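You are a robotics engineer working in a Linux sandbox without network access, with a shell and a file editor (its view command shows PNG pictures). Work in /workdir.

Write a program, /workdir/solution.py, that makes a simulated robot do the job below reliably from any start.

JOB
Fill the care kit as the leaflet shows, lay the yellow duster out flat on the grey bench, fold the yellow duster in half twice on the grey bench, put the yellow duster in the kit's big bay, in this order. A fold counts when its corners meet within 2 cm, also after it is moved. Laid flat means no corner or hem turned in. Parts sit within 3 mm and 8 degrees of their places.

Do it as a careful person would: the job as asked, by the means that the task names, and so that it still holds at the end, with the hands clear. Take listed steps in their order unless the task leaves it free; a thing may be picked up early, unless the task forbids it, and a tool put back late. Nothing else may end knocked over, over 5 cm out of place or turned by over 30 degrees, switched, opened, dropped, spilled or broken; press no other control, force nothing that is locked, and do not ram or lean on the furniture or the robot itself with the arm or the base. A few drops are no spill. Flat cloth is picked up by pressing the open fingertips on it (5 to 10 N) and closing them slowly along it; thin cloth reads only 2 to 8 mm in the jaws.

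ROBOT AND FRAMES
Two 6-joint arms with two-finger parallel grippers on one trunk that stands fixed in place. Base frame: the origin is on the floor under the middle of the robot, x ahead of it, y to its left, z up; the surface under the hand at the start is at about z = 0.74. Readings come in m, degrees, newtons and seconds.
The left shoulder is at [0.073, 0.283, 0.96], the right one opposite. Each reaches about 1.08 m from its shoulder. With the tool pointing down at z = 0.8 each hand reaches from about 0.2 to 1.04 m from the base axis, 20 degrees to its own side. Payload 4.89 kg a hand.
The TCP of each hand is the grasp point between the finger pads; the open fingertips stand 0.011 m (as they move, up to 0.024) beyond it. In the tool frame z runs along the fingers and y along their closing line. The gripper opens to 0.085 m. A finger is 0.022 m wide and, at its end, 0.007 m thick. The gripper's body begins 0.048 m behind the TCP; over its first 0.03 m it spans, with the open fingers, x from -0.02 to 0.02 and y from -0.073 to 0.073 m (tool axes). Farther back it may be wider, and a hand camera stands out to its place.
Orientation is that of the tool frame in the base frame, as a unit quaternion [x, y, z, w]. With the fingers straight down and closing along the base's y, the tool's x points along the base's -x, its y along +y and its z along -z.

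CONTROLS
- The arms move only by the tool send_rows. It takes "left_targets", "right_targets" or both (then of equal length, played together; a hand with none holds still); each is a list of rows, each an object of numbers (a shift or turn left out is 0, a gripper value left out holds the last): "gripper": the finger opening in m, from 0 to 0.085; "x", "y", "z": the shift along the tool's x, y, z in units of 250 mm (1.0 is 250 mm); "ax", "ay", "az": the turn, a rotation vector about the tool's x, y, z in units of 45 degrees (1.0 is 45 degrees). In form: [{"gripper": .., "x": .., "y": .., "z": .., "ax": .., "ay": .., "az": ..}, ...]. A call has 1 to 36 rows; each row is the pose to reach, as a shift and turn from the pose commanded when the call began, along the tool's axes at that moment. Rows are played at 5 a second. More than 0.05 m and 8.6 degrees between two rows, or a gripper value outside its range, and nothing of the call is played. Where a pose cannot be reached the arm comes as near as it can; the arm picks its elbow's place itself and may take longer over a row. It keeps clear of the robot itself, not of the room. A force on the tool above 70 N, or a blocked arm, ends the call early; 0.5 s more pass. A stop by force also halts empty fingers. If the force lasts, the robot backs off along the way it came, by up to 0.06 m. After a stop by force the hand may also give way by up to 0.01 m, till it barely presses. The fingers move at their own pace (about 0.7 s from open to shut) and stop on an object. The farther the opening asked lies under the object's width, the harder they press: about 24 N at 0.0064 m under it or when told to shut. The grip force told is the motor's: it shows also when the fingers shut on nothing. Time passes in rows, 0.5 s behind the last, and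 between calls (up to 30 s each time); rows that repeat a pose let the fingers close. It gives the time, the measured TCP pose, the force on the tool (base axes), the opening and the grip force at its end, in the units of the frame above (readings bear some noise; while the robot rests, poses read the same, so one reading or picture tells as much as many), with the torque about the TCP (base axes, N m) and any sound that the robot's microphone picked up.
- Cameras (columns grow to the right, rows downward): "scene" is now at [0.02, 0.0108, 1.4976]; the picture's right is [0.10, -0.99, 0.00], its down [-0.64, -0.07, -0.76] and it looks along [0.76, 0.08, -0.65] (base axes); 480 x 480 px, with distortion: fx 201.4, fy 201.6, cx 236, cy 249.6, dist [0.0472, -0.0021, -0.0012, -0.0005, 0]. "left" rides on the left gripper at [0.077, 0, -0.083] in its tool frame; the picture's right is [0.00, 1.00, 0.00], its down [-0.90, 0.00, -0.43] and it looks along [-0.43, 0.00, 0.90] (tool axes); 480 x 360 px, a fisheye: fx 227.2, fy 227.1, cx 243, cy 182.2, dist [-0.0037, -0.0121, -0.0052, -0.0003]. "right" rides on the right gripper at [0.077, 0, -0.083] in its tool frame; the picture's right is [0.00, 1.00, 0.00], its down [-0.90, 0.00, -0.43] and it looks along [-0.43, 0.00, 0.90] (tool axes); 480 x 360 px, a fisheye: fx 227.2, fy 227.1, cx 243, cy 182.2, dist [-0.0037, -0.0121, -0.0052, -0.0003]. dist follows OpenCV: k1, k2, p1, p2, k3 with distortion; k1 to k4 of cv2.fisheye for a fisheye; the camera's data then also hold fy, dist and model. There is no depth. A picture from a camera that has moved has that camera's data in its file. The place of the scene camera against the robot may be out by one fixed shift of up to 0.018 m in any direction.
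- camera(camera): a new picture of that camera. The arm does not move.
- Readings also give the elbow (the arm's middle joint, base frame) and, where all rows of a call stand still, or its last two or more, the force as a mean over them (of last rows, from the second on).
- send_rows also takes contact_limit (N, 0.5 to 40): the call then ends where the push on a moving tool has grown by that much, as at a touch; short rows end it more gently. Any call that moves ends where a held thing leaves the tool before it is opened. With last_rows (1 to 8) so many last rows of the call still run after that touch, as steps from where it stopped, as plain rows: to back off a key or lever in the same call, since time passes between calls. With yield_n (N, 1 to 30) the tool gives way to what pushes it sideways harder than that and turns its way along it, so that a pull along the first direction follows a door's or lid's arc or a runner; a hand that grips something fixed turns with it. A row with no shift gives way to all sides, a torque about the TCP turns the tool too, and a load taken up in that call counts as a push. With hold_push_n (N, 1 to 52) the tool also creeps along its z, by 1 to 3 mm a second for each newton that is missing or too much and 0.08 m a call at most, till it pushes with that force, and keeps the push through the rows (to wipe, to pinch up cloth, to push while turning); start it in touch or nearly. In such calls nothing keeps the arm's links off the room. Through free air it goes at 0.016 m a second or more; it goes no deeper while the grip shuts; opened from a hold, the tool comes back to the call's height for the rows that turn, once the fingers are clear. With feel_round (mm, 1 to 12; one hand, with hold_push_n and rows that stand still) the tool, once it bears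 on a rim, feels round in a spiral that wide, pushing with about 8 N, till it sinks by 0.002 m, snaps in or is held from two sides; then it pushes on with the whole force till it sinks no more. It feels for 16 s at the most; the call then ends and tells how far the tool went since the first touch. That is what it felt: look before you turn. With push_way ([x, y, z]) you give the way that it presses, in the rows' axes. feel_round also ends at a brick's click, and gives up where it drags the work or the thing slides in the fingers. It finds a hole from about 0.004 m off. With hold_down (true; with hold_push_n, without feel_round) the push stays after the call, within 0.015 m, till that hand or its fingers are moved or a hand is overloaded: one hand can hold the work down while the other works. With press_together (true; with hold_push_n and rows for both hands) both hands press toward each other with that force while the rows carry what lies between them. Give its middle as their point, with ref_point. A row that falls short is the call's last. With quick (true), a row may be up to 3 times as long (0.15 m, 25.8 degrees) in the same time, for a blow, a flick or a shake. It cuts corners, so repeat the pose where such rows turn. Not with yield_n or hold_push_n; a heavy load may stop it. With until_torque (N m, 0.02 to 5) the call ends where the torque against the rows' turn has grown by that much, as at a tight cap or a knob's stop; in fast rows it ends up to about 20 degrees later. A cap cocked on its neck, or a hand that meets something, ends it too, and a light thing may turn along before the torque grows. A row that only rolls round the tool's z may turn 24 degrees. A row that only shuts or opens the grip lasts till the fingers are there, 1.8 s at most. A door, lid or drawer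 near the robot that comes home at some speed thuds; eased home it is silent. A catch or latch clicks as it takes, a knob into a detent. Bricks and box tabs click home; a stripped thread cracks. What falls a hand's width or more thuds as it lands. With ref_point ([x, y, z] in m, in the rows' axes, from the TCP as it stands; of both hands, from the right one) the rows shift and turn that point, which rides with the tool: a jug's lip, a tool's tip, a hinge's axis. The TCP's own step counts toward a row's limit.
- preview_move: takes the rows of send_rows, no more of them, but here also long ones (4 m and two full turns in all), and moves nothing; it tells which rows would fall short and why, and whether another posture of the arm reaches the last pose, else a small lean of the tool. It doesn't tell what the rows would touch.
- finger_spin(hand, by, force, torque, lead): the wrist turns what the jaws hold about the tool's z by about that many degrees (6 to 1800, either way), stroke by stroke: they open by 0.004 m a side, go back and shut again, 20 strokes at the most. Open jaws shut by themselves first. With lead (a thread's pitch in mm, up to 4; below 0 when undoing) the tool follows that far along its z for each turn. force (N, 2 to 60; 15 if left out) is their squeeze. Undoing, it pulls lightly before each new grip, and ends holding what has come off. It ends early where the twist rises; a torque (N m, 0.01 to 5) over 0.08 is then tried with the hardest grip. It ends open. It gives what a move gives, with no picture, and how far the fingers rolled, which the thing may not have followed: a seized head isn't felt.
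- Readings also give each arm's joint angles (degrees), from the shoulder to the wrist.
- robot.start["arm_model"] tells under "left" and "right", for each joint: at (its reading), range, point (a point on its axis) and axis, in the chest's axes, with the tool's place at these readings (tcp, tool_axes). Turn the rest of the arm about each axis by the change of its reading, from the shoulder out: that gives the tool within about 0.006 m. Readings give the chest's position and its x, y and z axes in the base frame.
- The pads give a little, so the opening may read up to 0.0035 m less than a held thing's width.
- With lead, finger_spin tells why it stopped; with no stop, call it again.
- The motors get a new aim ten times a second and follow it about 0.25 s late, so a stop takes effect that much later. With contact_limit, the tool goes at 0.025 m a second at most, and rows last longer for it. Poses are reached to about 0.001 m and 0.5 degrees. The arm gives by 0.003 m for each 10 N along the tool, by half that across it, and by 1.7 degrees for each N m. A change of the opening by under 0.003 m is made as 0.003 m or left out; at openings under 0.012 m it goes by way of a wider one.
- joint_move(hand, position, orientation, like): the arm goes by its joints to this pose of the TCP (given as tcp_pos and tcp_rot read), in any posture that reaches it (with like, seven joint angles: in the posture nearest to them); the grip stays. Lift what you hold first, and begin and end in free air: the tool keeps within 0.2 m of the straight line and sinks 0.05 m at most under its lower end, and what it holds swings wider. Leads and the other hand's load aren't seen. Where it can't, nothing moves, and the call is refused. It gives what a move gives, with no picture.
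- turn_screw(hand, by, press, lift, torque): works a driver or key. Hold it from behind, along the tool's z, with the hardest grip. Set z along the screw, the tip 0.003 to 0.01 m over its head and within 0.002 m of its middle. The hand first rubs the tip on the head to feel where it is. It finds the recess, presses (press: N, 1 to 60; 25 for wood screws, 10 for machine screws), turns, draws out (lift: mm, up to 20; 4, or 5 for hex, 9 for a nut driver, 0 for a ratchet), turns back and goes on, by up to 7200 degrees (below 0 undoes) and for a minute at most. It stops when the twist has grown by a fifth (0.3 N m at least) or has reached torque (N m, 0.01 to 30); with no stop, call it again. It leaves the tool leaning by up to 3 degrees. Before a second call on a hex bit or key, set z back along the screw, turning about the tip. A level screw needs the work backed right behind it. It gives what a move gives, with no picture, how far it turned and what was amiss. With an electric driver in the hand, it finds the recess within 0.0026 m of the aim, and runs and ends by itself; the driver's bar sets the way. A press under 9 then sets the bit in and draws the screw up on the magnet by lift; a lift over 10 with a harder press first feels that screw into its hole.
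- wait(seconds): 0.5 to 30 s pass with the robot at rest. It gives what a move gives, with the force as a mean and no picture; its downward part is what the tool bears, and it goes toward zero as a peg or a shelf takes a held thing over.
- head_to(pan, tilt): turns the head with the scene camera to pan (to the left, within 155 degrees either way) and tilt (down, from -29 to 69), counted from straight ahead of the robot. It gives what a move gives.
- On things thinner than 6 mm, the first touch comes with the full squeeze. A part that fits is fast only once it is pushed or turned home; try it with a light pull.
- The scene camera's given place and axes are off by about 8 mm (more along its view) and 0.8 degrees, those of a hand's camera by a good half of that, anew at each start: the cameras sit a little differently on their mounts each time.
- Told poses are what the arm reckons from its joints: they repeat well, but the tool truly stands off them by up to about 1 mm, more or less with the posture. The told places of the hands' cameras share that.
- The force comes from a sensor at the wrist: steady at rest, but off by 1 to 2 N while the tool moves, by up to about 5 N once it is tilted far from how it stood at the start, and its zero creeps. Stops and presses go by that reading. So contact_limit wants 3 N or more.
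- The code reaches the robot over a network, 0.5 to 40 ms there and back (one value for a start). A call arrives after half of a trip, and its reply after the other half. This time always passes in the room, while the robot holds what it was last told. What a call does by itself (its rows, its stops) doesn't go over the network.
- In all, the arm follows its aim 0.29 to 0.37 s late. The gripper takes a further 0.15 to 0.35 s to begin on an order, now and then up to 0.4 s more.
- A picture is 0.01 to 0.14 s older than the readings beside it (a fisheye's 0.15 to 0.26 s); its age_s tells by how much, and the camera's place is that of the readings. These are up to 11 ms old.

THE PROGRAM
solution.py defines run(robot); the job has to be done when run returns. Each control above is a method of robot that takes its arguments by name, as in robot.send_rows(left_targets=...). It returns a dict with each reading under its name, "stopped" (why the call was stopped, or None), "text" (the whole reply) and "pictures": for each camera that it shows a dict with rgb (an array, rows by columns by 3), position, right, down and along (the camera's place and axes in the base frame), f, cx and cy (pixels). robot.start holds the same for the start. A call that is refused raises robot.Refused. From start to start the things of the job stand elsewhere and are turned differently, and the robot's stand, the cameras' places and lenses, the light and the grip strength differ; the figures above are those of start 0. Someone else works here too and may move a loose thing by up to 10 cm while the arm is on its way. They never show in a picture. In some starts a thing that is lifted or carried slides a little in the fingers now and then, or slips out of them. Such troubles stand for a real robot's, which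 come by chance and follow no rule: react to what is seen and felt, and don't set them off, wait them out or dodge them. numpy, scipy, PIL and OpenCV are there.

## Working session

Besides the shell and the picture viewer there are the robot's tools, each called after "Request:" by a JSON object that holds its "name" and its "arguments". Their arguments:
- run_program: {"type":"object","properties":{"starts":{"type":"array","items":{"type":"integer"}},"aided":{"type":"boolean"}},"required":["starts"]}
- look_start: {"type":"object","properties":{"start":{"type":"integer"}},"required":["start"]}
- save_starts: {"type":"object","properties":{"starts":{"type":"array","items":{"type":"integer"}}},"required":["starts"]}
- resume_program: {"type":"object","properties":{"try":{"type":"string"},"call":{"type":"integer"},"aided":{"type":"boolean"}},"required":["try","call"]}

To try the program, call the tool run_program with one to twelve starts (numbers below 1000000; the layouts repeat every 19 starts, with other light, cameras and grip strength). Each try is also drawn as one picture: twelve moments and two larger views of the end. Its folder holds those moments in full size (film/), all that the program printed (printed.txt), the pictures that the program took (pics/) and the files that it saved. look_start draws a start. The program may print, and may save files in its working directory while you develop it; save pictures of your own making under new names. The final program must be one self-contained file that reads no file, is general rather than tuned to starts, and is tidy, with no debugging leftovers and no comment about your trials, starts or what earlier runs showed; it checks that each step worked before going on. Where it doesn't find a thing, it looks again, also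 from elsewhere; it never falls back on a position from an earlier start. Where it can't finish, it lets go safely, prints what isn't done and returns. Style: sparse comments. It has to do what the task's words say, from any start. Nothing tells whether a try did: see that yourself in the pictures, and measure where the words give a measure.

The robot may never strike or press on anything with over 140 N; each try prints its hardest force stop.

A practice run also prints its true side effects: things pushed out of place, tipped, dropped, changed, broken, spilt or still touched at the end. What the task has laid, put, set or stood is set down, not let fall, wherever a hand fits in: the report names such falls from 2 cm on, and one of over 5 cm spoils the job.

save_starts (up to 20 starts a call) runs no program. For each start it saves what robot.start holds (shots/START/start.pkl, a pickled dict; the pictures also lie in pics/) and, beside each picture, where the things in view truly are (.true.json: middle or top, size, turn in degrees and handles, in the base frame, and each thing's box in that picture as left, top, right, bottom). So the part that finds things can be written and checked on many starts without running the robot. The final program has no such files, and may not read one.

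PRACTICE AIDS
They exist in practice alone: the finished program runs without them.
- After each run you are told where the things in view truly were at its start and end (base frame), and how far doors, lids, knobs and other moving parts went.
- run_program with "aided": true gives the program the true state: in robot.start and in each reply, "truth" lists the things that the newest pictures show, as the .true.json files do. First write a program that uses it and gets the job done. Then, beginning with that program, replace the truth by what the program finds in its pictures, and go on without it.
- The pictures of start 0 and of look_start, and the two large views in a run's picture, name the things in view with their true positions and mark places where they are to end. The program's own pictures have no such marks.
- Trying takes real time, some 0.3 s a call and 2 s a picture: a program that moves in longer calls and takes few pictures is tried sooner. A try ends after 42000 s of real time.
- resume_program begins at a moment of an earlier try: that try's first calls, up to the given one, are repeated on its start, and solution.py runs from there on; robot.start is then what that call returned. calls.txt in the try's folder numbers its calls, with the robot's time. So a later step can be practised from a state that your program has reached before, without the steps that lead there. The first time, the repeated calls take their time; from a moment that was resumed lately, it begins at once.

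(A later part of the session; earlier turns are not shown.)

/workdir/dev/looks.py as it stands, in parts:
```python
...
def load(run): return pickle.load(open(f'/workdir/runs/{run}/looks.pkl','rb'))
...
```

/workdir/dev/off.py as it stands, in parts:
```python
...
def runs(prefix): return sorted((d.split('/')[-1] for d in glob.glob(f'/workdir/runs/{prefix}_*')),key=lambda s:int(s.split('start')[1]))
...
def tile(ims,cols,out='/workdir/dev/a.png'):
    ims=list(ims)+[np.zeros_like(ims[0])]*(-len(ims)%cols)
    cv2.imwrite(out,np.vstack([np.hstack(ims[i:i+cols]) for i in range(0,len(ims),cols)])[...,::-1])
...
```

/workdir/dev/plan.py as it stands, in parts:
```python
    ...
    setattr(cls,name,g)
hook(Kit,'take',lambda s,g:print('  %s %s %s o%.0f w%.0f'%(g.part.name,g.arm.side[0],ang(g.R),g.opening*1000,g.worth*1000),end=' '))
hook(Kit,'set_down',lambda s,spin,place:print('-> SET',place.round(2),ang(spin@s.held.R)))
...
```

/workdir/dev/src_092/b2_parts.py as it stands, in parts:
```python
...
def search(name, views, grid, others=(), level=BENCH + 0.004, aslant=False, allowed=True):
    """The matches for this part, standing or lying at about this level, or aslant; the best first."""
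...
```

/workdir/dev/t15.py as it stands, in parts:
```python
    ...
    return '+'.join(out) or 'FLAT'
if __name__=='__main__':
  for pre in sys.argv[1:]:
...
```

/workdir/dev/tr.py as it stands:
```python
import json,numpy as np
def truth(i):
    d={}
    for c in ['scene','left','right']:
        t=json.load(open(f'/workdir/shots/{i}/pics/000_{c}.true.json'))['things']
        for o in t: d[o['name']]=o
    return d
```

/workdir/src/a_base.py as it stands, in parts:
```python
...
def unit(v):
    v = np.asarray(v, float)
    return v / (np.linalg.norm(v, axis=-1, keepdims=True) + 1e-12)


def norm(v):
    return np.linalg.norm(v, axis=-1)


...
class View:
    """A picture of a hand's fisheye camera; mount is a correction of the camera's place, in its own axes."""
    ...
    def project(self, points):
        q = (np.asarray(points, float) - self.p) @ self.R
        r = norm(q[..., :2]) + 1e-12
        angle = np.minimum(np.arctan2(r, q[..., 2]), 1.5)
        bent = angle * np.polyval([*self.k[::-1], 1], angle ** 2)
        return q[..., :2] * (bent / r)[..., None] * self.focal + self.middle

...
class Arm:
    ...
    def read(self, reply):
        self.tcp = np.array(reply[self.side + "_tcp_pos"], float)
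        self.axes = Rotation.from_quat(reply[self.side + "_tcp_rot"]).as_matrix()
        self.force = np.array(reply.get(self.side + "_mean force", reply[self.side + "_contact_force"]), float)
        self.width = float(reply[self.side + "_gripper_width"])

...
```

Request:
{"name": "run_program", "arguments": {"starts": [1026,1029,1031,1033,1027,1018,211,300,301,302,303,304], "aided": true}}

```text
start 1026: the program ran to its end; ended at 1044 s after 446 calls; force stops 0; side effects: none; picture: runs/093_start1026/film.png
truly, at the start (base frame, m): green wax tin middle [0.777, -0.27, 0.766], turned -60.0 degrees; red wax tin middle [0.543, -0.267, 0.763], turned 161.0 degrees; oil bottle middle [0.93, -0.247, 0.757], turned -87.0 degrees; cream filler stick middle [0.602, -0.271, 0.783], turned -89.0 degrees; orange filler stick middle [0.621, -0.216, 0.783], turned -89.0 degrees; brown filler stick middle [0.704, -0.144, 0.783], turned -89.0 degrees; black filler stick middle [0.696, -0.206, 0.783], turned -89.0 degrees; round wax brush middle [0.75, -0.182, 0.788], turned -178.0 degrees; yellow duster middle [0.71, 0.117, 0.761], its own corners [[0.76, 0.179, 0.741], [0.799, 0.079, 0.741], [0.659, 0.146, 0.762], [0.68, 0.211, 0.741]], 20% lying open; grey bench top [0.845, 0.11, 0.74], turned -90.0 degrees; kit's big bay top [0.644, 0.435, 0.746], turned -90.0 degrees; polish parts board middle [0.706, -0.206, 0.744], turned -89.0 degrees; care kit tray middle [0.705, 0.435, 0.751], turned -90.0 degrees
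truly, at the end (base frame, m): green wax tin middle [0.778, -0.27, 0.766], turned -60.0 degrees; oil bottle middle [0.93, -0.247, 0.757], turned -87.0 degrees; round wax brush middle [0.752, -0.181, 0.788], turned -178.0 degrees; yellow duster middle [0.628, 0.417, 0.751], its own corners [[0.55, 0.353, 0.747], [0.555, 0.34, 0.751], [0.549, 0.349, 0.75], [0.549, 0.349, 0.749]], 26% lying open; grey bench top [0.845, 0.11, 0.74], turned -90.0 degrees; kit's big bay top [0.644, 0.435, 0.746], turned -90.0 degrees; care kit tray middle [0.705, 0.435, 0.751], turned -90.0 degrees

start 1029: the program ran to its end; ended at 1308 s after 532 calls; force stops 0; side effects: none; picture: runs/093_start1029/film.png
truly, at the start (base frame, m): green wax tin middle [0.834, -0.33, 0.766], turned -40.0 degrees; red wax tin middle [0.572, -0.193, 0.766], turned -76.0 degrees; oil bottle middle [0.775, -0.183, 0.79], turned -177.0 degrees; cream filler stick middle [0.596, -0.336, 0.783], turned -87.0 degrees; orange filler stick middle [0.613, -0.281, 0.783], turned -87.0 degrees; brown filler stick middle [0.695, -0.207, 0.783], turned -87.0 degrees; black filler stick middle [0.688, -0.269, 0.783], turned -87.0 degrees; round wax brush middle [0.564, -0.253, 0.788], turned -86.0 degrees; yellow duster middle [0.713, 0.032, 0.763], its own corners [[0.772, 0.046, 0.741], [0.784, -0.042, 0.744], [0.682, 0.081, 0.781], [0.681, 0.134, 0.744]], 19% lying open; grey bench top [0.845, 0.06, 0.74], turned -90.0 degrees; kit's big bay top [0.644, 0.385, 0.746], turned -90.0 degrees; polish parts board middle [0.698, -0.268, 0.744], turned -87.0 degrees; care kit tray middle [0.705, 0.385, 0.751], turned -90.0 degrees
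truly, at the end (base frame, m): green wax tin middle [0.834, -0.33, 0.766], turned -40.0 degrees; yellow duster middle [0.644, 0.383, 0.752], its own corners [[0.566, 0.309, 0.747], [0.566, 0.309, 0.751], [0.562, 0.319, 0.752], [0.571, 0.315, 0.756]], 26% lying open; grey bench top [0.845, 0.06, 0.74], turned -90.0 degrees; kit's big bay top [0.618, 0.376, 0.746], turned -87.0 degrees; care kit tray middle [0.679, 0.38, 0.751], turned -87.0 degrees

start 1031: the program ran to its end; ended at 1041 s after 423 calls; force stops 0; side effects: none; picture: runs/093_start1031/film.png
truly, at the start (base frame, m): green wax tin middle [0.552, -0.305, 0.766], turned -106.0 degrees; red wax tin middle [0.419, -0.189, 0.766], turned 151.0 degrees; oil bottle middle [0.587, -0.181, 0.79], turned 21.0 degrees; cream filler stick middle [0.447, -0.321, 0.783], turned -81.0 degrees; orange filler stick middle [0.459, -0.265, 0.783], turned -81.0 degrees; brown filler stick middle [0.532, -0.183, 0.783], turned -81.0 degrees; black filler stick middle [0.531, -0.245, 0.783], turned -81.0 degrees; round wax brush middle [0.71, -0.241, 0.78], turned -5.0 degrees; yellow duster middle [0.524, 0.035, 0.764], its own corners [[0.578, 0.054, 0.741], [0.593, -0.029, 0.741], [0.506, 0.065, 0.807], [0.545, 0.136, 0.741]], 20% lying open; grey bench top [0.695, 0.06, 0.74], turned -90.0 degrees; kit's big bay top [0.494, 0.385, 0.746], turned -90.0 degrees; polish parts board middle [0.541, -0.244, 0.744], turned -81.0 degrees; care kit tray middle [0.555, 0.385, 0.751], turned -90.0 degrees; care kit leaflet middle [0.842, 0.028, 0.873], turned -84.0 degrees
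truly, at the end (base frame, m): green wax tin middle [0.553, -0.305, 0.766], turned -107.0 degrees; red wax tin middle [0.421, -0.189, 0.766], turned 151.0 degrees; oil bottle middle [0.584, -0.196, 0.79], turned 21.0 degrees; cream filler stick middle [0.448, -0.321, 0.783], turned -81.0 degrees; orange filler stick middle [0.46, -0.265, 0.783], turned -81.0 degrees; brown filler stick middle [0.533, -0.182, 0.783], turned -81.0 degrees; black filler stick middle [0.533, -0.245, 0.783], turned -81.0 degrees; round wax brush middle [0.71, -0.241, 0.78], turned -5.0 degrees; yellow duster middle [0.606, 0.07, 0.744], its own corners [[0.568, 0.264, 0.757], [0.457, 0.012, 0.758], [0.649, -0.135, 0.749], [0.636, 0.166, 0.745]], 66% lying open; grey bench top [0.695, 0.06, 0.74], turned -90.0 degrees; kit's big bay top [0.494, 0.385, 0.746], turned -90.0 degrees; polish parts board middle [0.543, -0.244, 0.744], turned -81.0 degrees; care kit tray middle [0.555, 0.385, 0.751], turned -90.0 degrees; care kit leaflet middle [0.842, 0.028, 0.873], turned -84.0 degrees

start 1033: the program ran to its end; ended at 864 s after 395 calls; force stops 0; side effects: none; picture: runs/093_start1033/film.png
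truly, at the start (base frame, m): green wax tin middle [0.569, -0.404, 0.766], turned 20.0 degrees; red wax tin middle [0.388, -0.284, 0.766], turned -99.0 degrees; oil bottle middle [0.499, -0.431, 0.79], turned 47.0 degrees; cream filler stick middle [0.414, -0.422, 0.783], turned -88.0 degrees; orange filler stick middle [0.432, -0.368, 0.783], turned -88.0 degrees; brown filler stick middle [0.515, -0.295, 0.783], turned -88.0 degrees; black filler stick middle [0.507, -0.357, 0.783], turned -88.0 degrees; round wax brush middle [0.703, -0.298, 0.78], turned 75.0 degrees; yellow duster middle [0.47, -0.079, 0.758], its own corners [[0.526, -0.046, 0.741], [0.581, -0.102, 0.741], [0.399, -0.061, 0.741], [0.449, 0.02, 0.741]], 23% lying open; grey bench top [0.695, -0.04, 0.74], turned -90.0 degrees; kit's big bay top [0.494, 0.285, 0.746], turned -90.0 degrees; polish parts board middle [0.517, -0.357, 0.744], turned -88.0 degrees; care kit leaflet middle [0.85, 0.002, 0.873], turned -88.0 degrees; care kit tray middle [0.555, 0.285, 0.751], turned -90.0 degrees
truly, at the end (base frame, m): green wax tin middle [0.569, -0.404, 0.766], turned 20.0 degrees; red wax tin middle [0.388, -0.284, 0.766], turned -99.0 degrees; oil bottle middle [0.499, -0.431, 0.79], turned 47.0 degrees; cream filler stick middle [0.414, -0.422, 0.783], turned -88.0 degrees; orange filler stick middle [0.432, -0.368, 0.783], turned -88.0 degrees; brown filler stick middle [0.515, -0.295, 0.783], turned -88.0 degrees; black filler stick middle [0.507, -0.357, 0.783], turned -88.0 degrees; round wax brush middle [0.703, -0.298, 0.78], turned 75.0 degrees; yellow duster middle [0.497, 0.287, 0.751], its own corners [[0.417, 0.358, 0.753], [0.424, 0.362, 0.75], [0.422, 0.359, 0.748], [0.426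, 0.359, 0.753]], 26% lying open; grey bench top [0.695, -0.04, 0.74], turned -90.0 degrees; kit's big bay top [0.494, 0.285, 0.746], turned -90.0 degrees; care kit tray middle [0.555, 0.285, 0.751], turned -90.0 degrees; polish parts board middle [0.517, -0.357, 0.744], turned -88.0 degrees

start 1027: the program ran to its end; ended at 1046 s after 408 calls; force stops 1, the hardest at 70 N; side effects: none; picture: runs/093_start1027/film.png
truly, at the start (base frame, m): green wax tin middle [0.846, -0.156, 0.766], turned 48.0 degrees; red wax tin middle [0.563, -0.156, 0.766], turned -125.0 degrees; oil bottle middle [0.92, -0.259, 0.757], turned 89.0 degrees; cream filler stick middle [0.599, -0.278, 0.783], turned -89.0 degrees; orange filler stick middle [0.618, -0.224, 0.783], turned -89.0 degrees; brown filler stick middle [0.703, -0.153, 0.783], turned -89.0 degrees; black filler stick middle [0.693, -0.215, 0.783], turned -89.0 degrees; round wax brush middle [0.736, -0.254, 0.788], turned 76.0 degrees; yellow duster middle [0.665, 0.077, 0.761], its own corners [[0.732, 0.108, 0.748], [0.743, 0.009, 0.746], [0.628, 0.101, 0.792], [0.671, 0.191, 0.741]], 21% lying open; grey bench top [0.845, 0.11, 0.74], turned -90.0 degrees; kit's big bay top [0.644, 0.435, 0.746], turned -90.0 degrees; care kit tray middle [0.705, 0.435, 0.751], turned -90.0 degrees; polish parts board middle [0.703, -0.215, 0.744], turned -89.0 degrees
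truly, at the end (base frame, m): green wax tin middle [0.846, -0.156, 0.766], turned 48.0 degrees; oil bottle middle [0.92, -0.259, 0.757], turned 89.0 degrees; cream filler stick middle [0.599, -0.278, 0.783], turned -89.0 degrees; round wax brush middle [0.736, -0.254, 0.788], turned 76.0 degrees; yellow duster middle [0.635, 0.422, 0.75], its own corners [[0.563, 0.346, 0.754], [0.565, 0.344, 0.747], [0.564, 0.343, 0.752], [0.563, 0.35, 0.752]], 26% lying open; kit's big bay top [0.644, 0.435, 0.746], turned -90.0 degrees; care kit tray middle [0.705, 0.435, 0.751], turned -90.0 degrees

start 1018: the program ran to its end; ended at 1205 s after 501 calls; force stops 0; side effects: none; picture: runs/093_start1018/film.png
truly, at the start (base frame, m): green wax tin middle [0.825, -0.435, 0.763], turned 112.0 degrees; red wax tin middle [0.499, -0.298, 0.763], turned -103.0 degrees; oil bottle middle [0.698, -0.366, 0.79], turned -109.0 degrees; cream filler stick middle [0.553, -0.436, 0.783], turned -92.0 degrees; orange filler stick middle [0.576, -0.383, 0.783], turned -92.0 degrees; brown filler stick middle [0.664, -0.317, 0.783], turned -92.0 degrees; black filler stick middle [0.651, -0.378, 0.783], turned -92.0 degrees; round wax brush middle [0.759, -0.301, 0.788], turned 135.0 degrees; yellow duster middle [0.597, -0.011, 0.762], its own corners [[0.666, 0.018, 0.741], [0.667, -0.083, 0.741], [0.595, 0.015, 0.801], [0.629, 0.089, 0.741]], 19% lying open; grey bench top [0.795, -0.04, 0.74], turned -90.0 degrees; kit's big bay top [0.594, 0.285, 0.746], turned -90.0 degrees; care kit tray middle [0.655, 0.285, 0.751], turned -90.0 degrees; polish parts board middle [0.661, -0.379, 0.744], turned -92.0 degrees; care kit leaflet middle [0.946,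 0.034, 0.873], turned -87.0 degrees
truly, at the end (base frame, m): green wax tin middle [0.825, -0.435, 0.763], turned 112.0 degrees; red wax tin middle [0.499, -0.298, 0.763], turned -103.0 degrees; oil bottle middle [0.698, -0.366, 0.79], turned -109.0 degrees; cream filler stick middle [0.553, -0.436, 0.783], turned -92.0 degrees; orange filler stick middle [0.576, -0.383, 0.783], turned -92.0 degrees; brown filler stick middle [0.664, -0.317, 0.783], turned -92.0 degrees; black filler stick middle [0.651, -0.378, 0.783], turned -92.0 degrees; round wax brush middle [0.759, -0.301, 0.788], turned 135.0 degrees; yellow duster middle [0.597, 0.291, 0.75], its own corners [[0.523, 0.362, 0.756], [0.52, 0.363, 0.749], [0.517, 0.365, 0.751], [0.536, 0.348, 0.75]], 27% lying open; grey bench top [0.795, -0.04, 0.74], turned -90.0 degrees; kit's big bay top [0.594, 0.285, 0.746], turned -90.0 degrees; care kit tray middle [0.655, 0.285, 0.751], turned -90.0 degrees

start 211: the program ran to its end; ended at 1176 s after 498 calls; force stops 0; side effects: none; picture: runs/093_start211/film.png
truly, at the start (base frame, m): green wax tin middle [0.511, -0.24, 0.766], turned 22.0 degrees; red wax tin middle [0.444, -0.337, 0.764], turned 176.0 degrees; oil bottle middle [0.732, -0.236, 0.79], turned -5.0 degrees; cream filler stick middle [0.514, -0.383, 0.783], turned -76.0 degrees; orange filler stick middle [0.52, -0.326, 0.783], turned -76.0 degrees; brown filler stick middle [0.586, -0.238, 0.783], turned -76.0 degrees; black filler stick middle [0.591, -0.3, 0.783], turned -76.0 degrees; round wax brush middle [0.699, -0.319, 0.788], turned 16.0 degrees; yellow duster middle [0.604, -0.014, 0.762], its own corners [[0.658, 0.052, 0.741], [0.701,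 -0.038, 0.741], [0.585, 0.014, 0.797], [0.57, 0.089, 0.741]], 20% lying open; grey bench top [0.745, 0.01, 0.74], turned -90.0 degrees; kit's big bay top [0.544, 0.335, 0.746], turned -90.0 degrees; care kit tray middle [0.605, 0.335, 0.751], turned -90.0 degrees; polish parts board middle [0.601, -0.298, 0.744], turned -76.0 degrees; care kit leaflet middle [0.915, 0.045, 0.873], turned -95.0 degrees
truly, at the end (base frame, m): yellow duster middle [0.548, 0.332, 0.749], its own corners [[0.473, 0.261, 0.747], [0.474, 0.259, 0.748], [0.466, 0.261, 0.748], [0.479, 0.257, 0.758]], 26% lying open; grey bench top [0.745, 0.01, 0.74], turned -90.0 degrees; kit's big bay top [0.544, 0.335, 0.746], turned -90.0 degrees; care kit tray middle [0.605, 0.335, 0.751], turned -90.0 degrees

start 300: the program ran to its end; ended at 1284 s after 524 calls; force stops 0; side effects: none; picture: runs/093_start300/film.png
truly, at the start (base frame, m): green wax tin middle [0.665, -0.286, 0.766], turned 21.0 degrees; red wax tin middle [0.477, -0.132, 0.766], turned -179.0 degrees; oil bottle middle [0.82, -0.216, 0.757], turned 90.0 degrees; cream filler stick middle [0.5, -0.277, 0.783], turned -90.0 degrees; orange filler stick middle [0.52, -0.223, 0.783], turned -90.0 degrees; brown filler stick middle [0.605, -0.153, 0.783], turned -90.0 degrees; black filler stick middle [0.595, -0.215, 0.783], turned -90.0 degrees; round wax brush middle [0.745, -0.151, 0.788], turned -141.0 degrees; yellow duster middle [0.579, 0.161, 0.761], its own corners [[0.636, 0.185, 0.741], [0.66, 0.102, 0.741], [0.574, 0.181, 0.803], [0.603, 0.251, 0.741]], 20% lying open; grey bench top [0.745, 0.11, 0.74], turned -90.0 degrees; kit's big bay top [0.544, 0.435, 0.746], turned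 -90.0 degrees; care kit tray middle [0.605, 0.435, 0.751], turned -90.0 degrees; polish parts board middle [0.605, -0.215, 0.744], turned -90.0 degrees
truly, at the end (base frame, m): oil bottle middle [0.82, -0.216, 0.757], turned 90.0 degrees; round wax brush middle [0.745, -0.15, 0.788], turned -145.0 degrees; yellow duster middle [0.546, 0.431, 0.75], its own corners [[0.468, 0.357, 0.748], [0.471, 0.354, 0.747], [0.475, 0.359, 0.757], [0.471, 0.359, 0.753]], 26% lying open; grey bench top [0.745, 0.11, 0.74], turned -90.0 degrees; kit's big bay top [0.544, 0.435, 0.746], turned -90.0 degrees; care kit tray middle [0.605, 0.435, 0.751], turned -90.0 degrees

start 301: the program ran to its end; ended at 975 s after 424 calls; force stops 0; side effects: none; picture: runs/093_start301/film.png
truly, at the start (base frame, m): green wax tin middle [0.597, -0.483, 0.766], turned -116.0 degrees; red wax tin middle [0.458, -0.332, 0.766], turned 123.0 degrees; oil bottle middle [0.714, -0.4, 0.79], turned 72.0 degrees; cream filler stick middle [0.485, -0.467, 0.783], turned -94.0 degrees; orange filler stick middle [0.508, -0.415, 0.783], turned -94.0 degrees; brown filler stick middle [0.598, -0.351, 0.783], turned -94.0 degrees; black filler stick middle [0.584, -0.412, 0.783], turned -94.0 degrees; round wax brush middle [0.789, -0.342, 0.753], turned -94.0 degrees; yellow duster middle [0.611, -0.104, 0.762], its own corners [[0.687, -0.065, 0.741], [0.695, -0.168, 0.749], [0.573, -0.056, 0.77], [0.602, -0.026, 0.741]], 19% lying open; grey bench top [0.745, -0.09, 0.74], turned -90.0 degrees; kit's big bay top [0.544, 0.235, 0.746], turned -90.0 degrees; polish parts board middle [0.594, -0.413, 0.744], turned -94.0 degrees; care kit tray middle [0.605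, 0.235, 0.751], turned -90.0 degrees; care kit leaflet middle [0.926, -0.045, 0.873], turned -87.0 degrees
truly, at the end (base frame, m): green wax tin middle [0.597, -0.483, 0.766], turned -116.0 degrees; red wax tin middle [0.458, -0.332, 0.766], turned 123.0 degrees; oil bottle middle [0.714, -0.4, 0.79], turned 72.0 degrees; cream filler stick middle [0.485, -0.467, 0.783], turned -94.0 degrees; orange filler stick middle [0.508, -0.415, 0.783], turned -94.0 degrees; brown filler stick middle [0.598, -0.351, 0.783], turned -94.0 degrees; black filler stick middle [0.584, -0.412, 0.783], turned -94.0 degrees; round wax brush middle [0.789, -0.342, 0.753], turned -94.0 degrees; yellow duster middle [0.549, 0.237, 0.751], its own corners [[0.474, 0.312, 0.755], [0.478, 0.31, 0.747], [0.477, 0.312, 0.749], [0.465, 0.306, 0.752]], 26% lying open; grey bench top [0.745, -0.09, 0.74], turned -90.0 degrees; kit's big bay top [0.544, 0.235, 0.746], turned -90.0 degrees; care kit tray middle [0.605, 0.235, 0.751], turned -90.0 degrees; polish parts board middle [0.594, -0.413, 0.744], turned -94.0 degrees

start 302: the program ran to its end; ended at 1082 s after 467 calls; force stops 0; side effects: none; picture: runs/093_start302/film.png
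truly, at the start (base frame, m): green wax tin middle [0.798, -0.484, 0.766], turned 16.0 degrees; red wax tin middle [0.581, -0.349, 0.766], turned -93.0 degrees; oil bottle middle [0.785, -0.404, 0.79], turned 163.0 degrees; cream filler stick middle [0.57, -0.473, 0.783], turned -93.0 degrees; orange filler stick middle [0.592, -0.42, 0.783], turned -93.0 degrees; brown filler stick middle [0.68, -0.354, 0.783], turned -93.0 degrees; black filler stick middle [0.668, -0.415, 0.783], turned -93.0 degrees; round wax brush middle [0.76, -0.346, 0.788], turned 74.0 degrees; yellow duster middle [0.687, -0.069, 0.76], its own corners [[0.755, -0.032, 0.754], [0.763, -0.142, 0.741], [0.655, -0.023, 0.784], [0.698, 0.043, 0.741]], 21% lying open; grey bench top [0.845, -0.09, 0.74], turned -90.0 degrees; kit's big bay top [0.644, 0.235, 0.746], turned -90.0 degrees; polish parts board middle [0.678, -0.416, 0.744], turned -93.0 degrees; care kit tray middle [0.705, 0.235, 0.751], turned -90.0 degrees
truly, at the end (base frame, m): green wax tin middle [0.798, -0.484, 0.766], turned 16.0 degrees; red wax tin middle [0.581, -0.349, 0.766], turned -93.0 degrees; oil bottle middle [0.785, -0.404, 0.79], turned 163.0 degrees; cream filler stick middle [0.57, -0.473, 0.783], turned -93.0 degrees; orange filler stick middle [0.592, -0.42, 0.783], turned -93.0 degrees; brown filler stick middle [0.68, -0.354, 0.783], turned -93.0 degrees; black filler stick middle [0.668, -0.415, 0.783], turned -93.0 degrees; round wax brush middle [0.76, -0.346, 0.788], turned 75.0 degrees; yellow duster middle [0.646, 0.236, 0.751], its own corners [[0.569, 0.312, 0.754], [0.575, 0.31, 0.747], [0.577, 0.311, 0.749], [0.567, 0.312, 0.75]], 26% lying open; grey bench top [0.845, -0.09, 0.74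], turned -90.0 degrees; kit's big bay top [0.644, 0.235, 0.746], turned -90.0 degrees; care kit tray middle [0.705, 0.235, 0.751], turned -90.0 degrees

start 303: the program ran to its end; ended at 1117 s after 482 calls; force stops 0; side effects: none; picture: runs/093_start303/film.png
truly, at the start (base frame, m): green wax tin middle [0.832, -0.272, 0.766], turned -69.0 degrees; red wax tin middle [0.556, -0.19, 0.765], turned -10.0 degrees; oil bottle middle [0.794, -0.188, 0.79], turned 20.0 degrees; cream filler stick middle [0.61, -0.274, 0.783], turned -89.0 degrees; orange filler stick middle [0.629, -0.22, 0.783], turned -89.0 degrees; brown filler stick middle [0.712, -0.148, 0.783], turned -89.0 degrees; black filler stick middle [0.703, -0.21, 0.783], turned -89.0 degrees; round wax brush middle [0.877, -0.176, 0.78], turned 78.0 degrees; yellow duster middle [0.685, 0.13, 0.759], its own corners [[0.742, 0.178, 0.741], [0.783, 0.082, 0.744], [0.675, 0.172, 0.785], [0.612, 0.211, 0.745]], 22% lying open; grey bench top [0.845, 0.11, 0.74], turned -90.0 degrees; kit's big bay top [0.644, 0.435, 0.746], turned -90.0 degrees; polish parts board middle [0.713, -0.21, 0.744], turned -89.0 degrees; care kit tray middle [0.705, 0.435, 0.751], turned -90.0 degrees
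truly, at the end (base frame, m): green wax tin middle [0.832, -0.272, 0.766], turned -69.0 degrees; oil bottle middle [0.794, -0.188, 0.79], turned 20.0 degrees; cream filler stick middle [0.61, -0.274, 0.783], turned -89.0 degrees; round wax brush middle [0.877, -0.176, 0.78], turned 78.0 degrees; yellow duster middle [0.635, 0.414, 0.75], its own corners [[0.569, 0.344, 0.747], [0.561, 0.332, 0.751], [0.557, 0.337, 0.747], [0.571, 0.341, 0.748]], 27% lying open; grey bench top [0.845, 0.11, 0.74], turned -90.0 degrees; kit's big bay top [0.644, 0.435, 0.746], turned -90.0 degrees; care kit tray middle [0.705, 0.435, 0.751], turned -90.0 degrees

start 304: the program ran to its end; ended at 1346 s after 537 calls; force stops 0; side effects: none; picture: runs/093_start304/film.png
truly, at the start (base frame, m): green wax tin middle [0.777, -0.27, 0.766], turned -60.0 degrees; red wax tin middle [0.543, -0.267, 0.763], turned 161.0 degrees; oil bottle middle [0.93, -0.247, 0.757], turned -87.0 degrees; cream filler stick middle [0.602, -0.271, 0.783], turned -89.0 degrees; orange filler stick middle [0.621, -0.216, 0.783], turned -89.0 degrees; brown filler stick middle [0.704, -0.144, 0.783], turned -89.0 degrees; black filler stick middle [0.696, -0.206, 0.783], turned -89.0 degrees; round wax brush middle [0.75, -0.182, 0.788], turned -178.0 degrees; yellow duster middle [0.71, 0.117, 0.761], its own corners [[0.76, 0.178, 0.741], [0.799, 0.079, 0.741], [0.659, 0.146, 0.762], [0.68, 0.21, 0.741]], 20% lying open; grey bench top [0.845, 0.11, 0.74], turned -90.0 degrees; kit's big bay top [0.644, 0.435, 0.746], turned -90.0 degrees; polish parts board middle [0.706, -0.206, 0.744], turned -89.0 degrees; care kit tray middle [0.705, 0.435, 0.751], turned -90.0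 degrees
truly, at the end (base frame, m): green wax tin middle [0.777, -0.27, 0.766], turned -60.0 degrees; red wax tin middle [0.543, -0.267, 0.763], turned 161.0 degrees; oil bottle middle [0.93, -0.247, 0.757], turned -87.0 degrees; round wax brush middle [0.75, -0.182, 0.788], turned -178.0 degrees; yellow duster middle [0.628, 0.41, 0.75], its own corners [[0.554, 0.334, 0.747], [0.555, 0.333, 0.749], [0.55, 0.341, 0.749], [0.575, 0.345, 0.762]], 26% lying open; grey bench top [0.845, 0.11, 0.74], turned -90.0 degrees; kit's big bay top [0.644, 0.435, 0.746], turned -90.0 degrees; care kit tray middle [0.705, 0.435, 0.751], turned -90.0 degrees
```

```bash
cd /workdir; cat > dev/t23.py <<'EOF'
import sys,re,glob,numpy as np
for pre in sys.argv[1:]:
  for d in sorted(glob.glob(f'/workdir/runs/{pre}*')):
    T=open(d+'/log.txt').read()
    for r,part in enumerate(T.split('ROUND')[1:] or [T]):
        o=['drags %d'%part.count('DRAG')]; sp=lambda c:int(np.linalg.norm(c[:,None]-c,axis=-1).max())
        for l in part.split('\n'):
            m=re.search(r'(?:TRUE|SNAP) (\S+) (\[\[.*?\]\])',l); s=None
            if m:
                t,c=m[1],np.array(eval(m[2]))
                if t=='flat': s='flat z%d'%(c[:,2].max()-741)
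                elif sp(c)>100:
                    c=c[np.argsort(c[:,0])]
                    s='%s %d/%d'%(t.replace('strip-',''),sp(c[:2]),sp(c[2:]))+('z%d,%d'%(c[:2,2].max()-741,c[2:,2].max()-741) if 'strip' in t else '')
                elif t not in('laid',): s='%s %dz%d'%(t.replace('bay-',''),sp(c),np.ptp(c[:,2]))
                if t in ('packet','bay'): s=None
            elif re.search('FAIL|CLOSEUP|SHORT|Traceback|Error',l): s='<%s>'%l.split('] ',1)[-1][:50]
            if s and s!=o[-1] and s.replace('strip','patted')!=o[-1]: o.append(s)
        print(d[23:].replace('start',''),r,'; '.join(o))
EOF
python3 dev/t23.py 093; tail -n 3 runs/093_start*/printed.txt | grep -v "^$" | cut -c1-200 | grep -v "==>" | head
```

```text
1018 0 drags 5; flat z10; strip 8/3z10,2; patted 5/3z7,2; drawn 5/3; scooped 5/3; freed 11z8; <  SHORT stopped in row 4 (left hand): the held thi>; <CHECK FAILS its corners do not meet>; drawn 15z13; scooped 7z7; freed 8z7; patted 10z7
1018 1 drags 6; flat z12; strip 13/4z13,4; patted 11/4z13,4; drawn 13/4; scooped 18/3; freed 19z17; <  SHORT stopped in row 4 (left hand): the held thi>; drawn 19z17; scooped 23z16; freed 25z8; <CLOSEUP bay right the arms are in each other's way>; patted 25z7
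1026 0 drags 2; flat z8; strip 3/6z2,6; drawn 12/6; scooped 9/6; freed 14z5; <  SHORT stopped in row 4 (left hand): the held thi>; drawn 15z13; scooped 18z17; freed 12z6; patted 13z6
1026 1 drags 5; flat z4; strip 2/8z1,10; patted 2/9z2,8; drawn 2/10; scooped 7/10; freed 13z4; <  SHORT stopped in row 4 (left hand): the held thi>; drawn 17z15; scooped 10z8; freed 13z4; patted 14z4
1027 0 drags 11; <  SHORT stopped in row 3 (right hand): the held th>; <  SHORT stopped in row 6 (right hand): the force o>; <FAILED it does not come to lie flat>
1027 1 drags 1; flat z8; strip 3/14z3,16; patted 3/9z3,5; drawn 8/9; scooped 1/9; freed 9z8; <  SHORT stopped in row 4 (left hand): the held thi>; drawn 14z12; scooped 11z10; freed 9z7; <CHECK FAILS its corners do not meet>; patted 8z7
1029 0 drags 7; flat z2; strip 4/2z1,4; drawn 3/1; scooped 7/3; freed 14z9; <  SHORT stopped in row 4 (left hand): the held thi>; drawn 14z11; scooped 17z16; freed 14z10; patted 17z6
1029 1 drags 6; flat z3; strip 4/5z2,3; drawn 5/5; scooped 11/7; freed 16z11; <  SHORT stopped in row 4 (left hand): the held thi>; drawn 20z17; scooped 12z9; freed 12z10; patted 11z9
1031 0 drags 3; flat z1; strip 3/5z1,3; drawn 3/5; scooped 6/5; freed 11z6; <  SHORT stopped in row 4 (left hand): the held thi>; drawn 12z6; scooped 13z12; freed 11z6; <FAILED the arms are in each other's way>
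1031 1 drags 11; <  SHORT the right hand fell short [('left', array(>; <FAILED it does not come to lie flat>
1033 0 drags 4; flat z4; strip 7/4z2,4; drawn 8/5; scooped 8/4; freed 18z10; <  SHORT stopped in row 4 (left hand): the held thi>; drawn 16z13; scooped 19z16; freed 13z11; patted 13z10
1033 1 drags 2; flat z3; strip 4/7z0,6; drawn 4/9; scooped 14/8; freed 10z6; drawn 12z11; scooped 13z12; freed 9z5; patted 9z5
211 0 drags 8; flat z12; strip 16/4z16,2; patted 14/3z16,2; drawn 17/3; scooped 14/3; freed 16z8; <  SHORT stopped in row 4 (left hand): the held thi>; drawn 17z9; missed 38z38; drawn 18z13; scooped 28z26; freed 17z6; patted 17z6
211 1 drags 2; flat z7; strip 12/5z10,1; patted 11/5z9,1; drawn 9/5; scooped 10/5; freed 17z12; <  SHORT stopped in row 4 (left hand): the held thi>; <CHECK FAILS its corners do not meet>; drawn 18z14; scooped 18z16; freed 18z12; patted 16z11
300 0 drags 2; flat z4; strip 3/5z1,5; drawn 13/5; scooped 2/5; freed 9z7; <  SHORT stopped in row 4 (left hand): the held thi>; drawn 9z7; scooped 17z15; freed 8z6; patted 7z5
300 1 drags 9; flat z7; strip 4/8z2,6; drawn 11/6; scooped 2/7; freed 11z9; <  SHORT stopped in row 4 (left hand): the held thi>; drawn 27z27; scooped 33z30; freed 16z15; patted 11z10
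301 0 drags 2; flat z12; strip 3/3z2,1; drawn 13/2; scooped 5/1; freed 15z5; <  SHORT stopped in row 4 (left hand): the held thi>; drawn 13z9; scooped 27z25; freed 16z6; patted 16z6
301 1 drags 5; flat z1; strip 4/12z4,11; patted 4/6z4,5; drawn 7/6; scooped 10/7; freed 15z8; <  SHORT stopped in row 4 (left hand): the held thi>; drawn 15z13; scooped 16z15; freed 14z9; patted 14z8
302 0 drags 6; <  SHORT stopped in row 3 (right hand): the held th>; flat z9; strip 7/4z7,2; drawn 15/3; scooped 11/4; freed 15z12; <  SHORT stopped in row 4 (left hand): the held thi>; drawn 17z17; scooped 18z17; freed 15z13; patted 15z13
302 1 drags 4; flat z7; strip 4/4z2,3; drawn 15/5; scooped 6/4; freed 11z9; <CHECK FAILS its corners do not meet>; <  SHORT stopped in row 4 (left hand): the held thi>; drawn 11z11; scooped 15z15; freed 10z7; patted 10z7
303 0 drags 3; flat z6; strip 2/5z5,3; drawn 16/5; scooped 6/6; freed 11z8; <  SHORT stopped in row 4 (left hand): the held thi>; drawn 13z12; scooped 18z16; freed 13z7; patted 16z5
303 1 drags 7; <  SHORT stopped in row 3 (left hand): the held thi>; <  SHORT stopped in row 3 (right hand): the held th>; flat z2; strip 2/6z1,2; drawn 4/7; scooped 7/6; freed 13z4; <  SHORT stopped in row 4 (left hand): the held thi>; drawn 15z11; missed 21z20; drawn 18z16; scooped 21z20; freed 13z6; patted 14z4
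304 0 drags 6; flat z0; strip 4/8z1,1; drawn 4/9; scooped 8/9; freed 16z9; <  SHORT stopped in row 5 (left hand): the held thi>; drawn 15z12; scooped 18z16; freed 13z9; patted 20z8
304 1 drags 7; <  SHORT stopped in row 4 (right hand): the held th>; flat z20; strip 24/6z14,2; patted 24/6z11,2; drawn 24/6; scooped 23/6; freed 28z17; drawn 25z13; scooped 20z14; freed 25z15; patted 28z15
```

```bash
cd /workdir/dev; cat > cl.py <<'EOF'
from off import *
def mkview(t):
    rgb,p,R,f,m,k,hand=t
    return View(dict(rgb=rgb,position=p,right=R[:,0],down=R[:,1],along=R[:,2],f=f[0],fy=f[1],cx=m[0],cy=m[1],dist=k),hand,np.zeros(6))
def closes(run): return pickle.load(open(f'/workdir/runs/{run}/close.pkl','rb'))
def rawcrop(v,p,h=55,sc=2.5,marks=(),label=''):
    u=v.project(p).round().astype(int); im=np.pad(v.rgb,((h,h),(h,h),(0,0)))[u[1]:u[1]+2*h,u[0]:u[0]+2*h]
    im=cv2.resize(im,(int(2*h*sc),)*2,interpolation=cv2.INTER_CUBIC)
    for m in marks: cv2.circle(im,tuple(((v.project(m)-u+h+.5)*sc).astype(int).tolist()),2,(0,0,255),-1)
    im=np.ascontiguousarray(im[::-1,::-1]); cv2.putText(im,label,(2,12),0,.42,(0,0,160),1); return im
if __name__=='__main__':
    ims=[]
    for a in sys.argv[2:]:
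        run,ks=a.split(':'); C=closes(run)
        for k in ks.split(','):
            c=C[int(k)]; v=mkview(c['views'][1]); q=c['quad']; p=q[c['k']]; p=p+.025*unit(q.mean(0)-p)
            ims.append(rawcrop(v,p,marks=c['true'],label='%s %s %s'%(run[9:],k,c['tag'])))
    tile(ims,int(sys.argv[1]))
EOF
python3 - <<'EOF'
from cl import *
for pre in ('087','089','090','091','093'):
    zs=[]
    for run in runs(pre):
        try: R=pickle.load(open(f'/workdir/runs/{run}/looks.pkl','rb'))
        except: continue
        for r in R:
            if r['true'][1]>.95: c=np.array(r['true'][0]); c=c[np.argsort(c[:,:2]@(r['last'][:2]+[1e-3,0]))]; zs.append([c[:2,2].max(),c[2:,2].max()])
    zs=(np.array(zs)-.741)*1e3; print(pre,len(zs),'trailing',np.percentile(zs[:,0],[25,50,75,90]).round(),'held',np.percentile(zs[:,1],[25,50,75,90]).round())
ims=[]
for run in runs('093'):
    C=closes(run)
    for k,c in enumerate(C):
        p=c['quad'][c['k']]; t=c['true'][norm(c['true']-p)<.08]
        if c['tag']=='strip' and t[:,2].max()>.7475 and (k+1==len(C) or C[k+1]['tag']!='strip' or C[k+1]['k']!=c['k']):
            ims.append(rawcrop(mkview(c['views'][1]),p+.025*unit(c['quad'].mean(0)-p),marks=t,label='%s %d k%d'%(run[9:],k,c['k'])))
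tile(ims[:10],5)
EOF
```

```text
087 33 trailing [ 0.  3.  8. 17.] held [ 0.  1.  7. 12.]
089 48 trailing [0. 1. 4. 6.] held [0. 2. 3. 7.]
090 15 trailing [0. 1. 4. 7.] held [0. 1. 7. 8.]
091 68 trailing [0. 0. 3. 7.] held [0. 0. 2. 7.]
093 38 trailing [ 0.  4. 10. 12.] held [0. 1. 3. 8.]
```

View /workdir/dev/a.png

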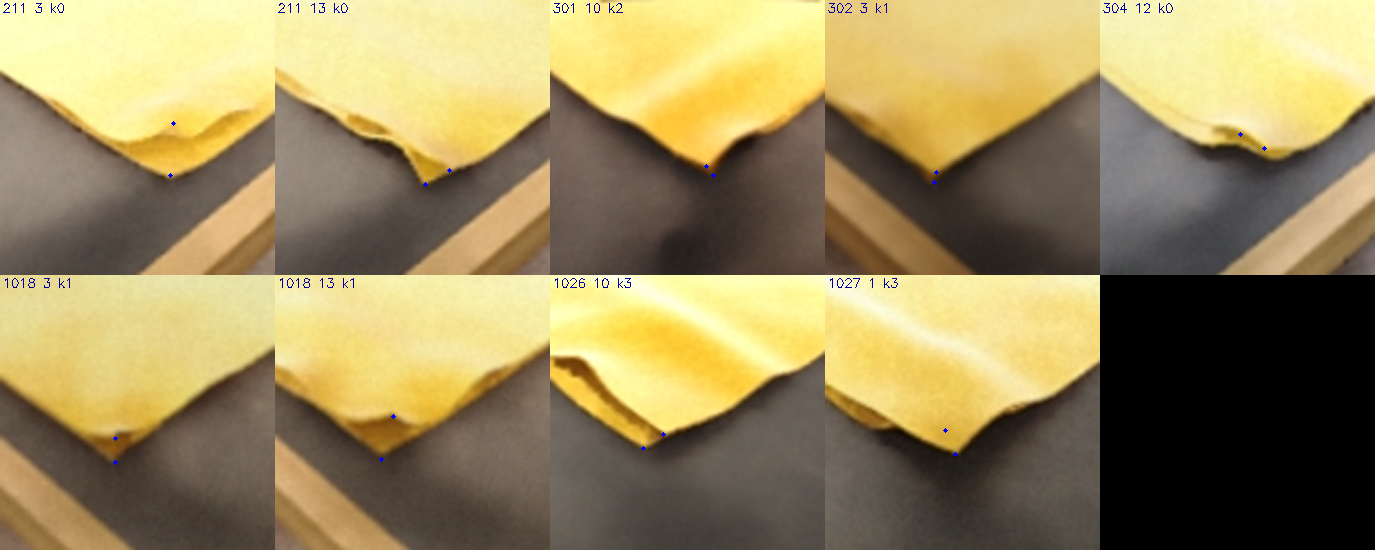

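```bash
cd /workdir/dev; python3 - <<'EOF'
from cl import *
for run in runs('093'):
    R=pickle.load(open(f'/workdir/runs/{run}/looks.pkl','rb')); R=[r for r in R if r['stage'] in('spread',)]
    Z=np.array([np.array(r['true'][0])[:,2] for r in R]); fl=np.array([r['true'][1]>.93 for r in R])
    for k in range(4):
        if fl.any() and Z[fl,k].max()>.7485:
            o=[]
            for r in R:
                c=np.array(r['true'][0])[k]; dd=min([norm((s-c)[:2]) for s in r.get('spots',[])],default=1)
                o.append('%d:%d%s%s'%(r['true'][1]*100,c[2]*1000-741,'*%d'%(dd*1000) if dd<.06 else '',' |' if 'spots' not in r else ''))
            print(run[9:],k,*o)
EOF
grep -n "SHORT\|FAIL\|duster:\|LETGO\|UNFURL" ../runs/093_start1027/log.txt ../runs/093_start1031/log.txt | cut -c18-260; cat ../runs/093_start1027/printed.txt | grep duster: | cut -c1-150; grep duster: ../runs/093_start1031/printed.txt | cut -c1-150; python3 looks.py 093 10 0.36 1027:0_15 1031:9_22 | tail -1 | cut -c1-100
```

```text
211 3 20:0 41:3*15 89:8*22 91:0 97:13 98:12*34 95:2*25 95:0 98:12 28:7*31 48:0 99:6
300 1 20:0 74:3 98:0 25:6 25:6*37 24:8*25 57:0*31 56:0*35 53:0 32:27 42:2*40 47:0*45 48:0*46 67:18 97:13*33 100:7
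301 0 19:0 59:0*35 98:0 26:7 70:2*36 95:5*23 97:23*34 99:9 99:0
301 2 19:29*43 59:3 98:12 26:6 70:0 95:0 97:0 99:0*34 99:0
302 1 21:0*14 41:0 56:11*14 57:12*12 100:9 98:9*28 99:9 27:19*23 27:10*39 42:2 79:3 100:7
304 3 20:0*16 45:2 46:3 46:2 30:0*34 71:0*34 97:0*35 98:0 28:7 28:8*40 36:0*17 45:0 43:14*19 55:8*45 74:3 98:20
1018 2 19:60*50 79:1 82:2*27 85:3 85:2 99:10 28:9*32 25:8 26:0 27:2 65:2 86:0*34 89:0*34 99:0
1018 3 19:0*30 79:0 82:2 85:0 85:2*34 99:0 28:8*29 25:8 26:0 27:9 65:14*20 86:15*30 89:0 99:12
1026 1 20:0*40 56:8 99:8 25:6 18:0*55 26:0*42 27:0*49 52:0*33 95:0 100:0
1026 3 20:0*14 56:2*35 99:0 25:8 18:0*29 26:25 27:0 52:1 95:23*34 100:4
1027 1 21:5 22:0*20 24:0*44 28:0*31 28:0*20 32:0 30:11*23 50:19*17 53:7 55:0 38:0 63:1*40 91:2 98:13 98:10*27 98:8
1033 1 23:0*14 24:0 62:11 97:11*32 100:4 27:6*25 51:5*32 98:3
1027/log.txt:14:duster: the fingers did not get hold of it
1027/log.txt:15:[28 69s 156r]   LETGO [0.0, 0.003]
1027/log.txt:19:duster: the fingers did not get hold of it
1027/log.txt:20:[40 97s 255r]   LETGO [0.0008, 0.0023]
1027/log.txt:22:[48 108s 288r] UNFURL
1027/log.txt:29:[66 161s 469r]   SHORT stopped in row 3 (right hand): the held thing left the tool; the commanded pose is now the measured one [('left', array([0.7867, 0.2293, 0.7758]), array([0.7872, 0.2294, 0.7792]), -114, np.float64(0.0)), 
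1027/log.txt:30:duster: stopped in row 3 (right hand): the held thing left the tool; the commanded pose is now the measured one
1027/log.txt:31:[66 161s 469r]   LETGO [0.0034, 0.0]
1027/log.txt:35:duster: the fingers did not get hold of it
1027/log.txt:36:[78 192s 573r]   LETGO [0.0042, 0.0]
1027/log.txt:38:[86 205s 606r] UNFURL
1027/log.txt:60:[146 384s 1307r]   SHORT stopped in row 6 (right hand): the force on the tool passed its limit at 70 N (the readings are from after the stop); the commanded pose is now the measured one [('left', array([0.5498, 0.2634, 0.9257])
1027/log.txt:61:duster: stopped in row 6 (right hand): the force on the tool passed its limit at 70 N (the readings are from after the stop); the commanded pose is now the measured one
1027/log.txt:73:[164 428s 1344r] UNFURL
1027/log.txt:163:[239 663s 2057r] FAILED it does not come to lie flat
1027/log.txt:164:[239 663s 2057r]   LETGO [0.0437, 0.0445]
1027/log.txt:268:[343 912s 2547r]   SHORT stopped in row 4 (left hand): the held thing left the tool; the commanded pose is now the measured one [('left', array([0.6229, 0.0604, 0.7814]), array([0.623 , 0.0599, 0.8035]), -69, np.float64(0.0))]
1027/log.txt:311:[389 1010s 2751r] CHECK FAILS its corners do not meet
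1031/log.txt:52:[147 344s 974r]   SHORT stopped in row 4 (left hand): the held thing left the tool; the commanded pose is now the measured one [('left', array([0.4746, 0.0106, 0.7789]), array([0.475 , 0.0103, 0.8048]), -59, np.float64(0.0))] g
1031/log.txt:68:[203 455s 1196r] FAILED the arms are in each other's way
1031/log.txt:69:[203 455s 1196r]   LETGO [0.0847, 0.0847]
1031/log.txt:80:duster: the fingers did not get hold of it
1031/log.txt:81:[228 525s 1491r]   LETGO [0.0024, 0.0]
1031/log.txt:85:duster: the fingers did not get hold of it
1031/log.txt:86:[240 552s 1574r]   LETGO [0.002, 0.0]
1031/log.txt:88:[248 562s 1597r] UNFURL
1031/log.txt:116:[326 764s 2303r] UNFURL
1031/log.txt:127:[358 864s 2579r]   SHORT the right hand fell short [('left', array([0.4907, 0.0954, 0.7702]), array([0.4924, 0.0948, 0.7712]), -39, np.float64(0.0)), ('right', array([ 0.6228, -0.141 ,  0.8034]), array([ 0.6219, -0.1416,  0.77
1031/log.txt:128:duster: the right hand fell short
1031/log.txt:129:[358 864s 2579r]   LETGO [0.0445, 0.0476]
1031/log.txt:130:[361 870s 2586r]   SHORT the right hand fell short [('left', array([0.526 , 0.2245, 1.0452]), array([0.525 , 0.2253, 1.0447]), -83, np.float64(0.0)), ('right', array([ 0.5144, -0.0774,  1.0202]), array([ 0.525 , -0.0647,  1.04
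1031/log.txt:131:duster: the right hand fell short
1031/log.txt:133:[379 912s 2617r] UNFURL
1031/log.txt:148:[422 1040s 3046r] FAILED it does not come to lie flat
1031/log.txt:149:[422 1040s 3046r]   LETGO [0.0445, 0.0439]Traceback (most recent call last):
  File "/workdir/dev/looks.py", line 33, in <module>
    tile(ims,int(sys.argv[2]))
    ~~~~^^^^^^^^^^^^^^^^^^^^^^
  File "/workdir/dev/off.py", line 32, in tile
    cv2.imwrite(out,np.vstack([np.hstack(ims[i:i+cols]) for i in range(0,len(ims),cols)])[...,::-1])
                    ~~~~~~~~~^^^^^^^^^^^^^^^^^^^^^^^^^^^^^^^^^^^^^^^^^^^^^^^^^^^^^^^^^^^^
    return _nx.concatenate(arrs, 0, dtype=dtype, casting=casting)
           ~~~~~~~~~~~~~~~^^^^^^^^^^^^^^^^^^^^^^^^^^^^^^^^^^^^^^^
ValueError: all the input array dimensions except for the concatenation axis must match exactly, but along dimension 1, the array at index 0 has size 1730 and the array at index 1 has size 1705
```

View /workdir/dev/a.png

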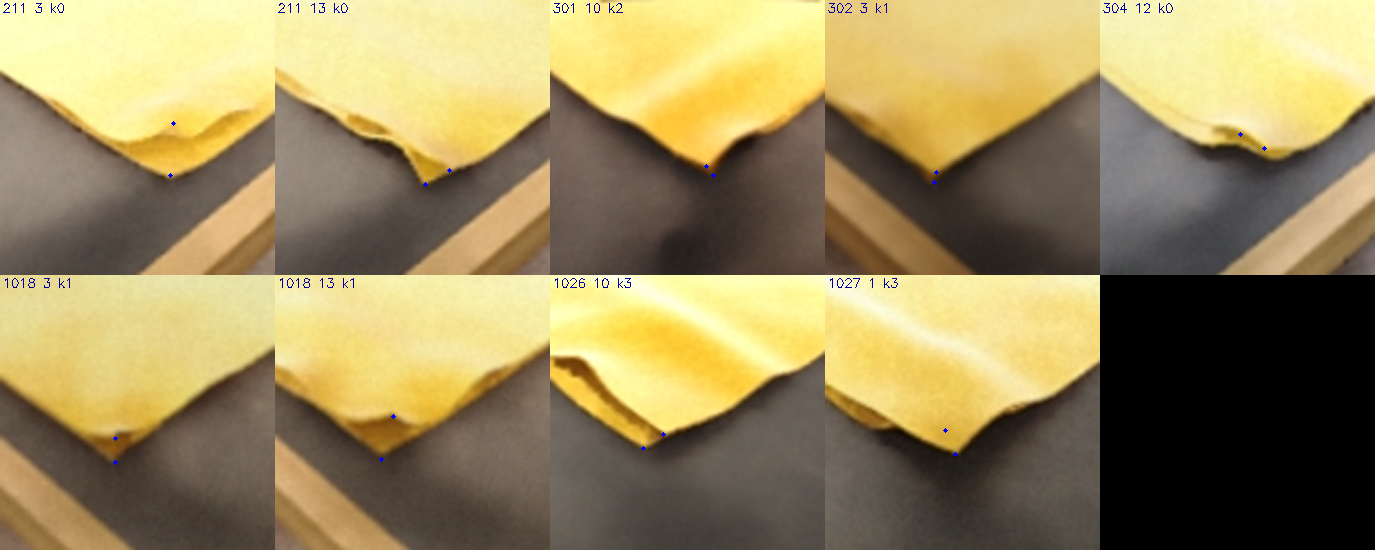

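```bash
cd /workdir/dev; python3 - <<'EOF'
s=open('off.py').read()
s=s.replace("    ims=list(ims)+[np","    ims=list(ims); ims=[cv2.resize(im,ims[0].shape[1::-1]) for im in ims]\n    ims=list(ims)+[np"); open('off.py','w').write(s)
EOF
sed -n '56,63p' ../runs/093_start1027/log.txt | cut -c1-520; sed -n '124,127p' ../runs/093_start1031/log.txt | cut -c1-400; python3 looks.py 093 10 0.36 1027:0_16 1031:9_21 | tail -1 | cut -c1-100
```

```text
   [138] send_rows: stop stopped in row 1 (left hand): the force on the tool changed [[0.8032, 0.2451, 1.0958], [0.7995, 0.0126, 1.0962]]
[143 376s 1277r]   release apart 0.224 [0.0034, 0.0023]
[144 381s 1300r]   pinch z [0.7631 0.7629] [0.0448, 0.0445] [[1.3, -2.1, 4.2], [1.5, 2.8, 4.3]]
   [146] send_rows: stops so far: 1, the hardest at 70 N | stopped in row 6 (right hand): the force on the tool passed its limit at 70 N (the readings are from after the stop); the commanded pose is now the measured one
[146 384s 1307r]   SHORT stopped in row 6 (right hand): the force on the tool passed its limit at 70 N (the readings are from after the stop); the commanded pose is now the measured one [('left', array([0.5498, 0.2634, 0.9257]), array([0.673 , 0.2749, 1.0447]), -87, np.float64(3.0)), ('right', array([ 0.5498, -0.0033,  0.9278]), array([ 0.673 , -0.0151,  1.0447]), 61, np.float64(3.0))] gap 0.19017898050902782
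duster: stopped in row 6 (right hand): the force on the tool passed its limit at 70 N (the readings are from after the stop); the commanded pose is now the measured one
   [147] send_rows: stops so far: 1, the hardest at 70 N
   [149] send_rows: stops so far: 1, the hardest at 70 N
[352 848s 2560r]   pinch z [0.7641 0.771 ] [0.0445, 0.0445] [[-2.1, -0.4, 4.0], [-2.6, 1.7, 5.3]]
[356 856s 2571r] LOOK spread area 0.48 open 0.47 whole 1 sides [280.0, 49.9, 410.4, 270.8] flaw [0] true [229.0, 212.0, 296.8, 229.4, 422.4, 105.1] top 0.767 
[356 856s 2571r] DRAG away False apart 0.269 [-180, 0] ['yaw -61 lean 0', 'yaw -241 lean 0']
[358 864s 2579r]   SHORT the right hand fell short [('left', array([0.4907, 0.0954, 0.7702]), array([0.4924, 0.0948, 0.7712]), -39, np.float64(0.0)), ('right', array([ 0.6228, -0.141 ,  0.8034]), array([ 0.6219, -0.1416,  0.7792]), 104, np.float64(4.0))] gap 0.16847496103290377
```

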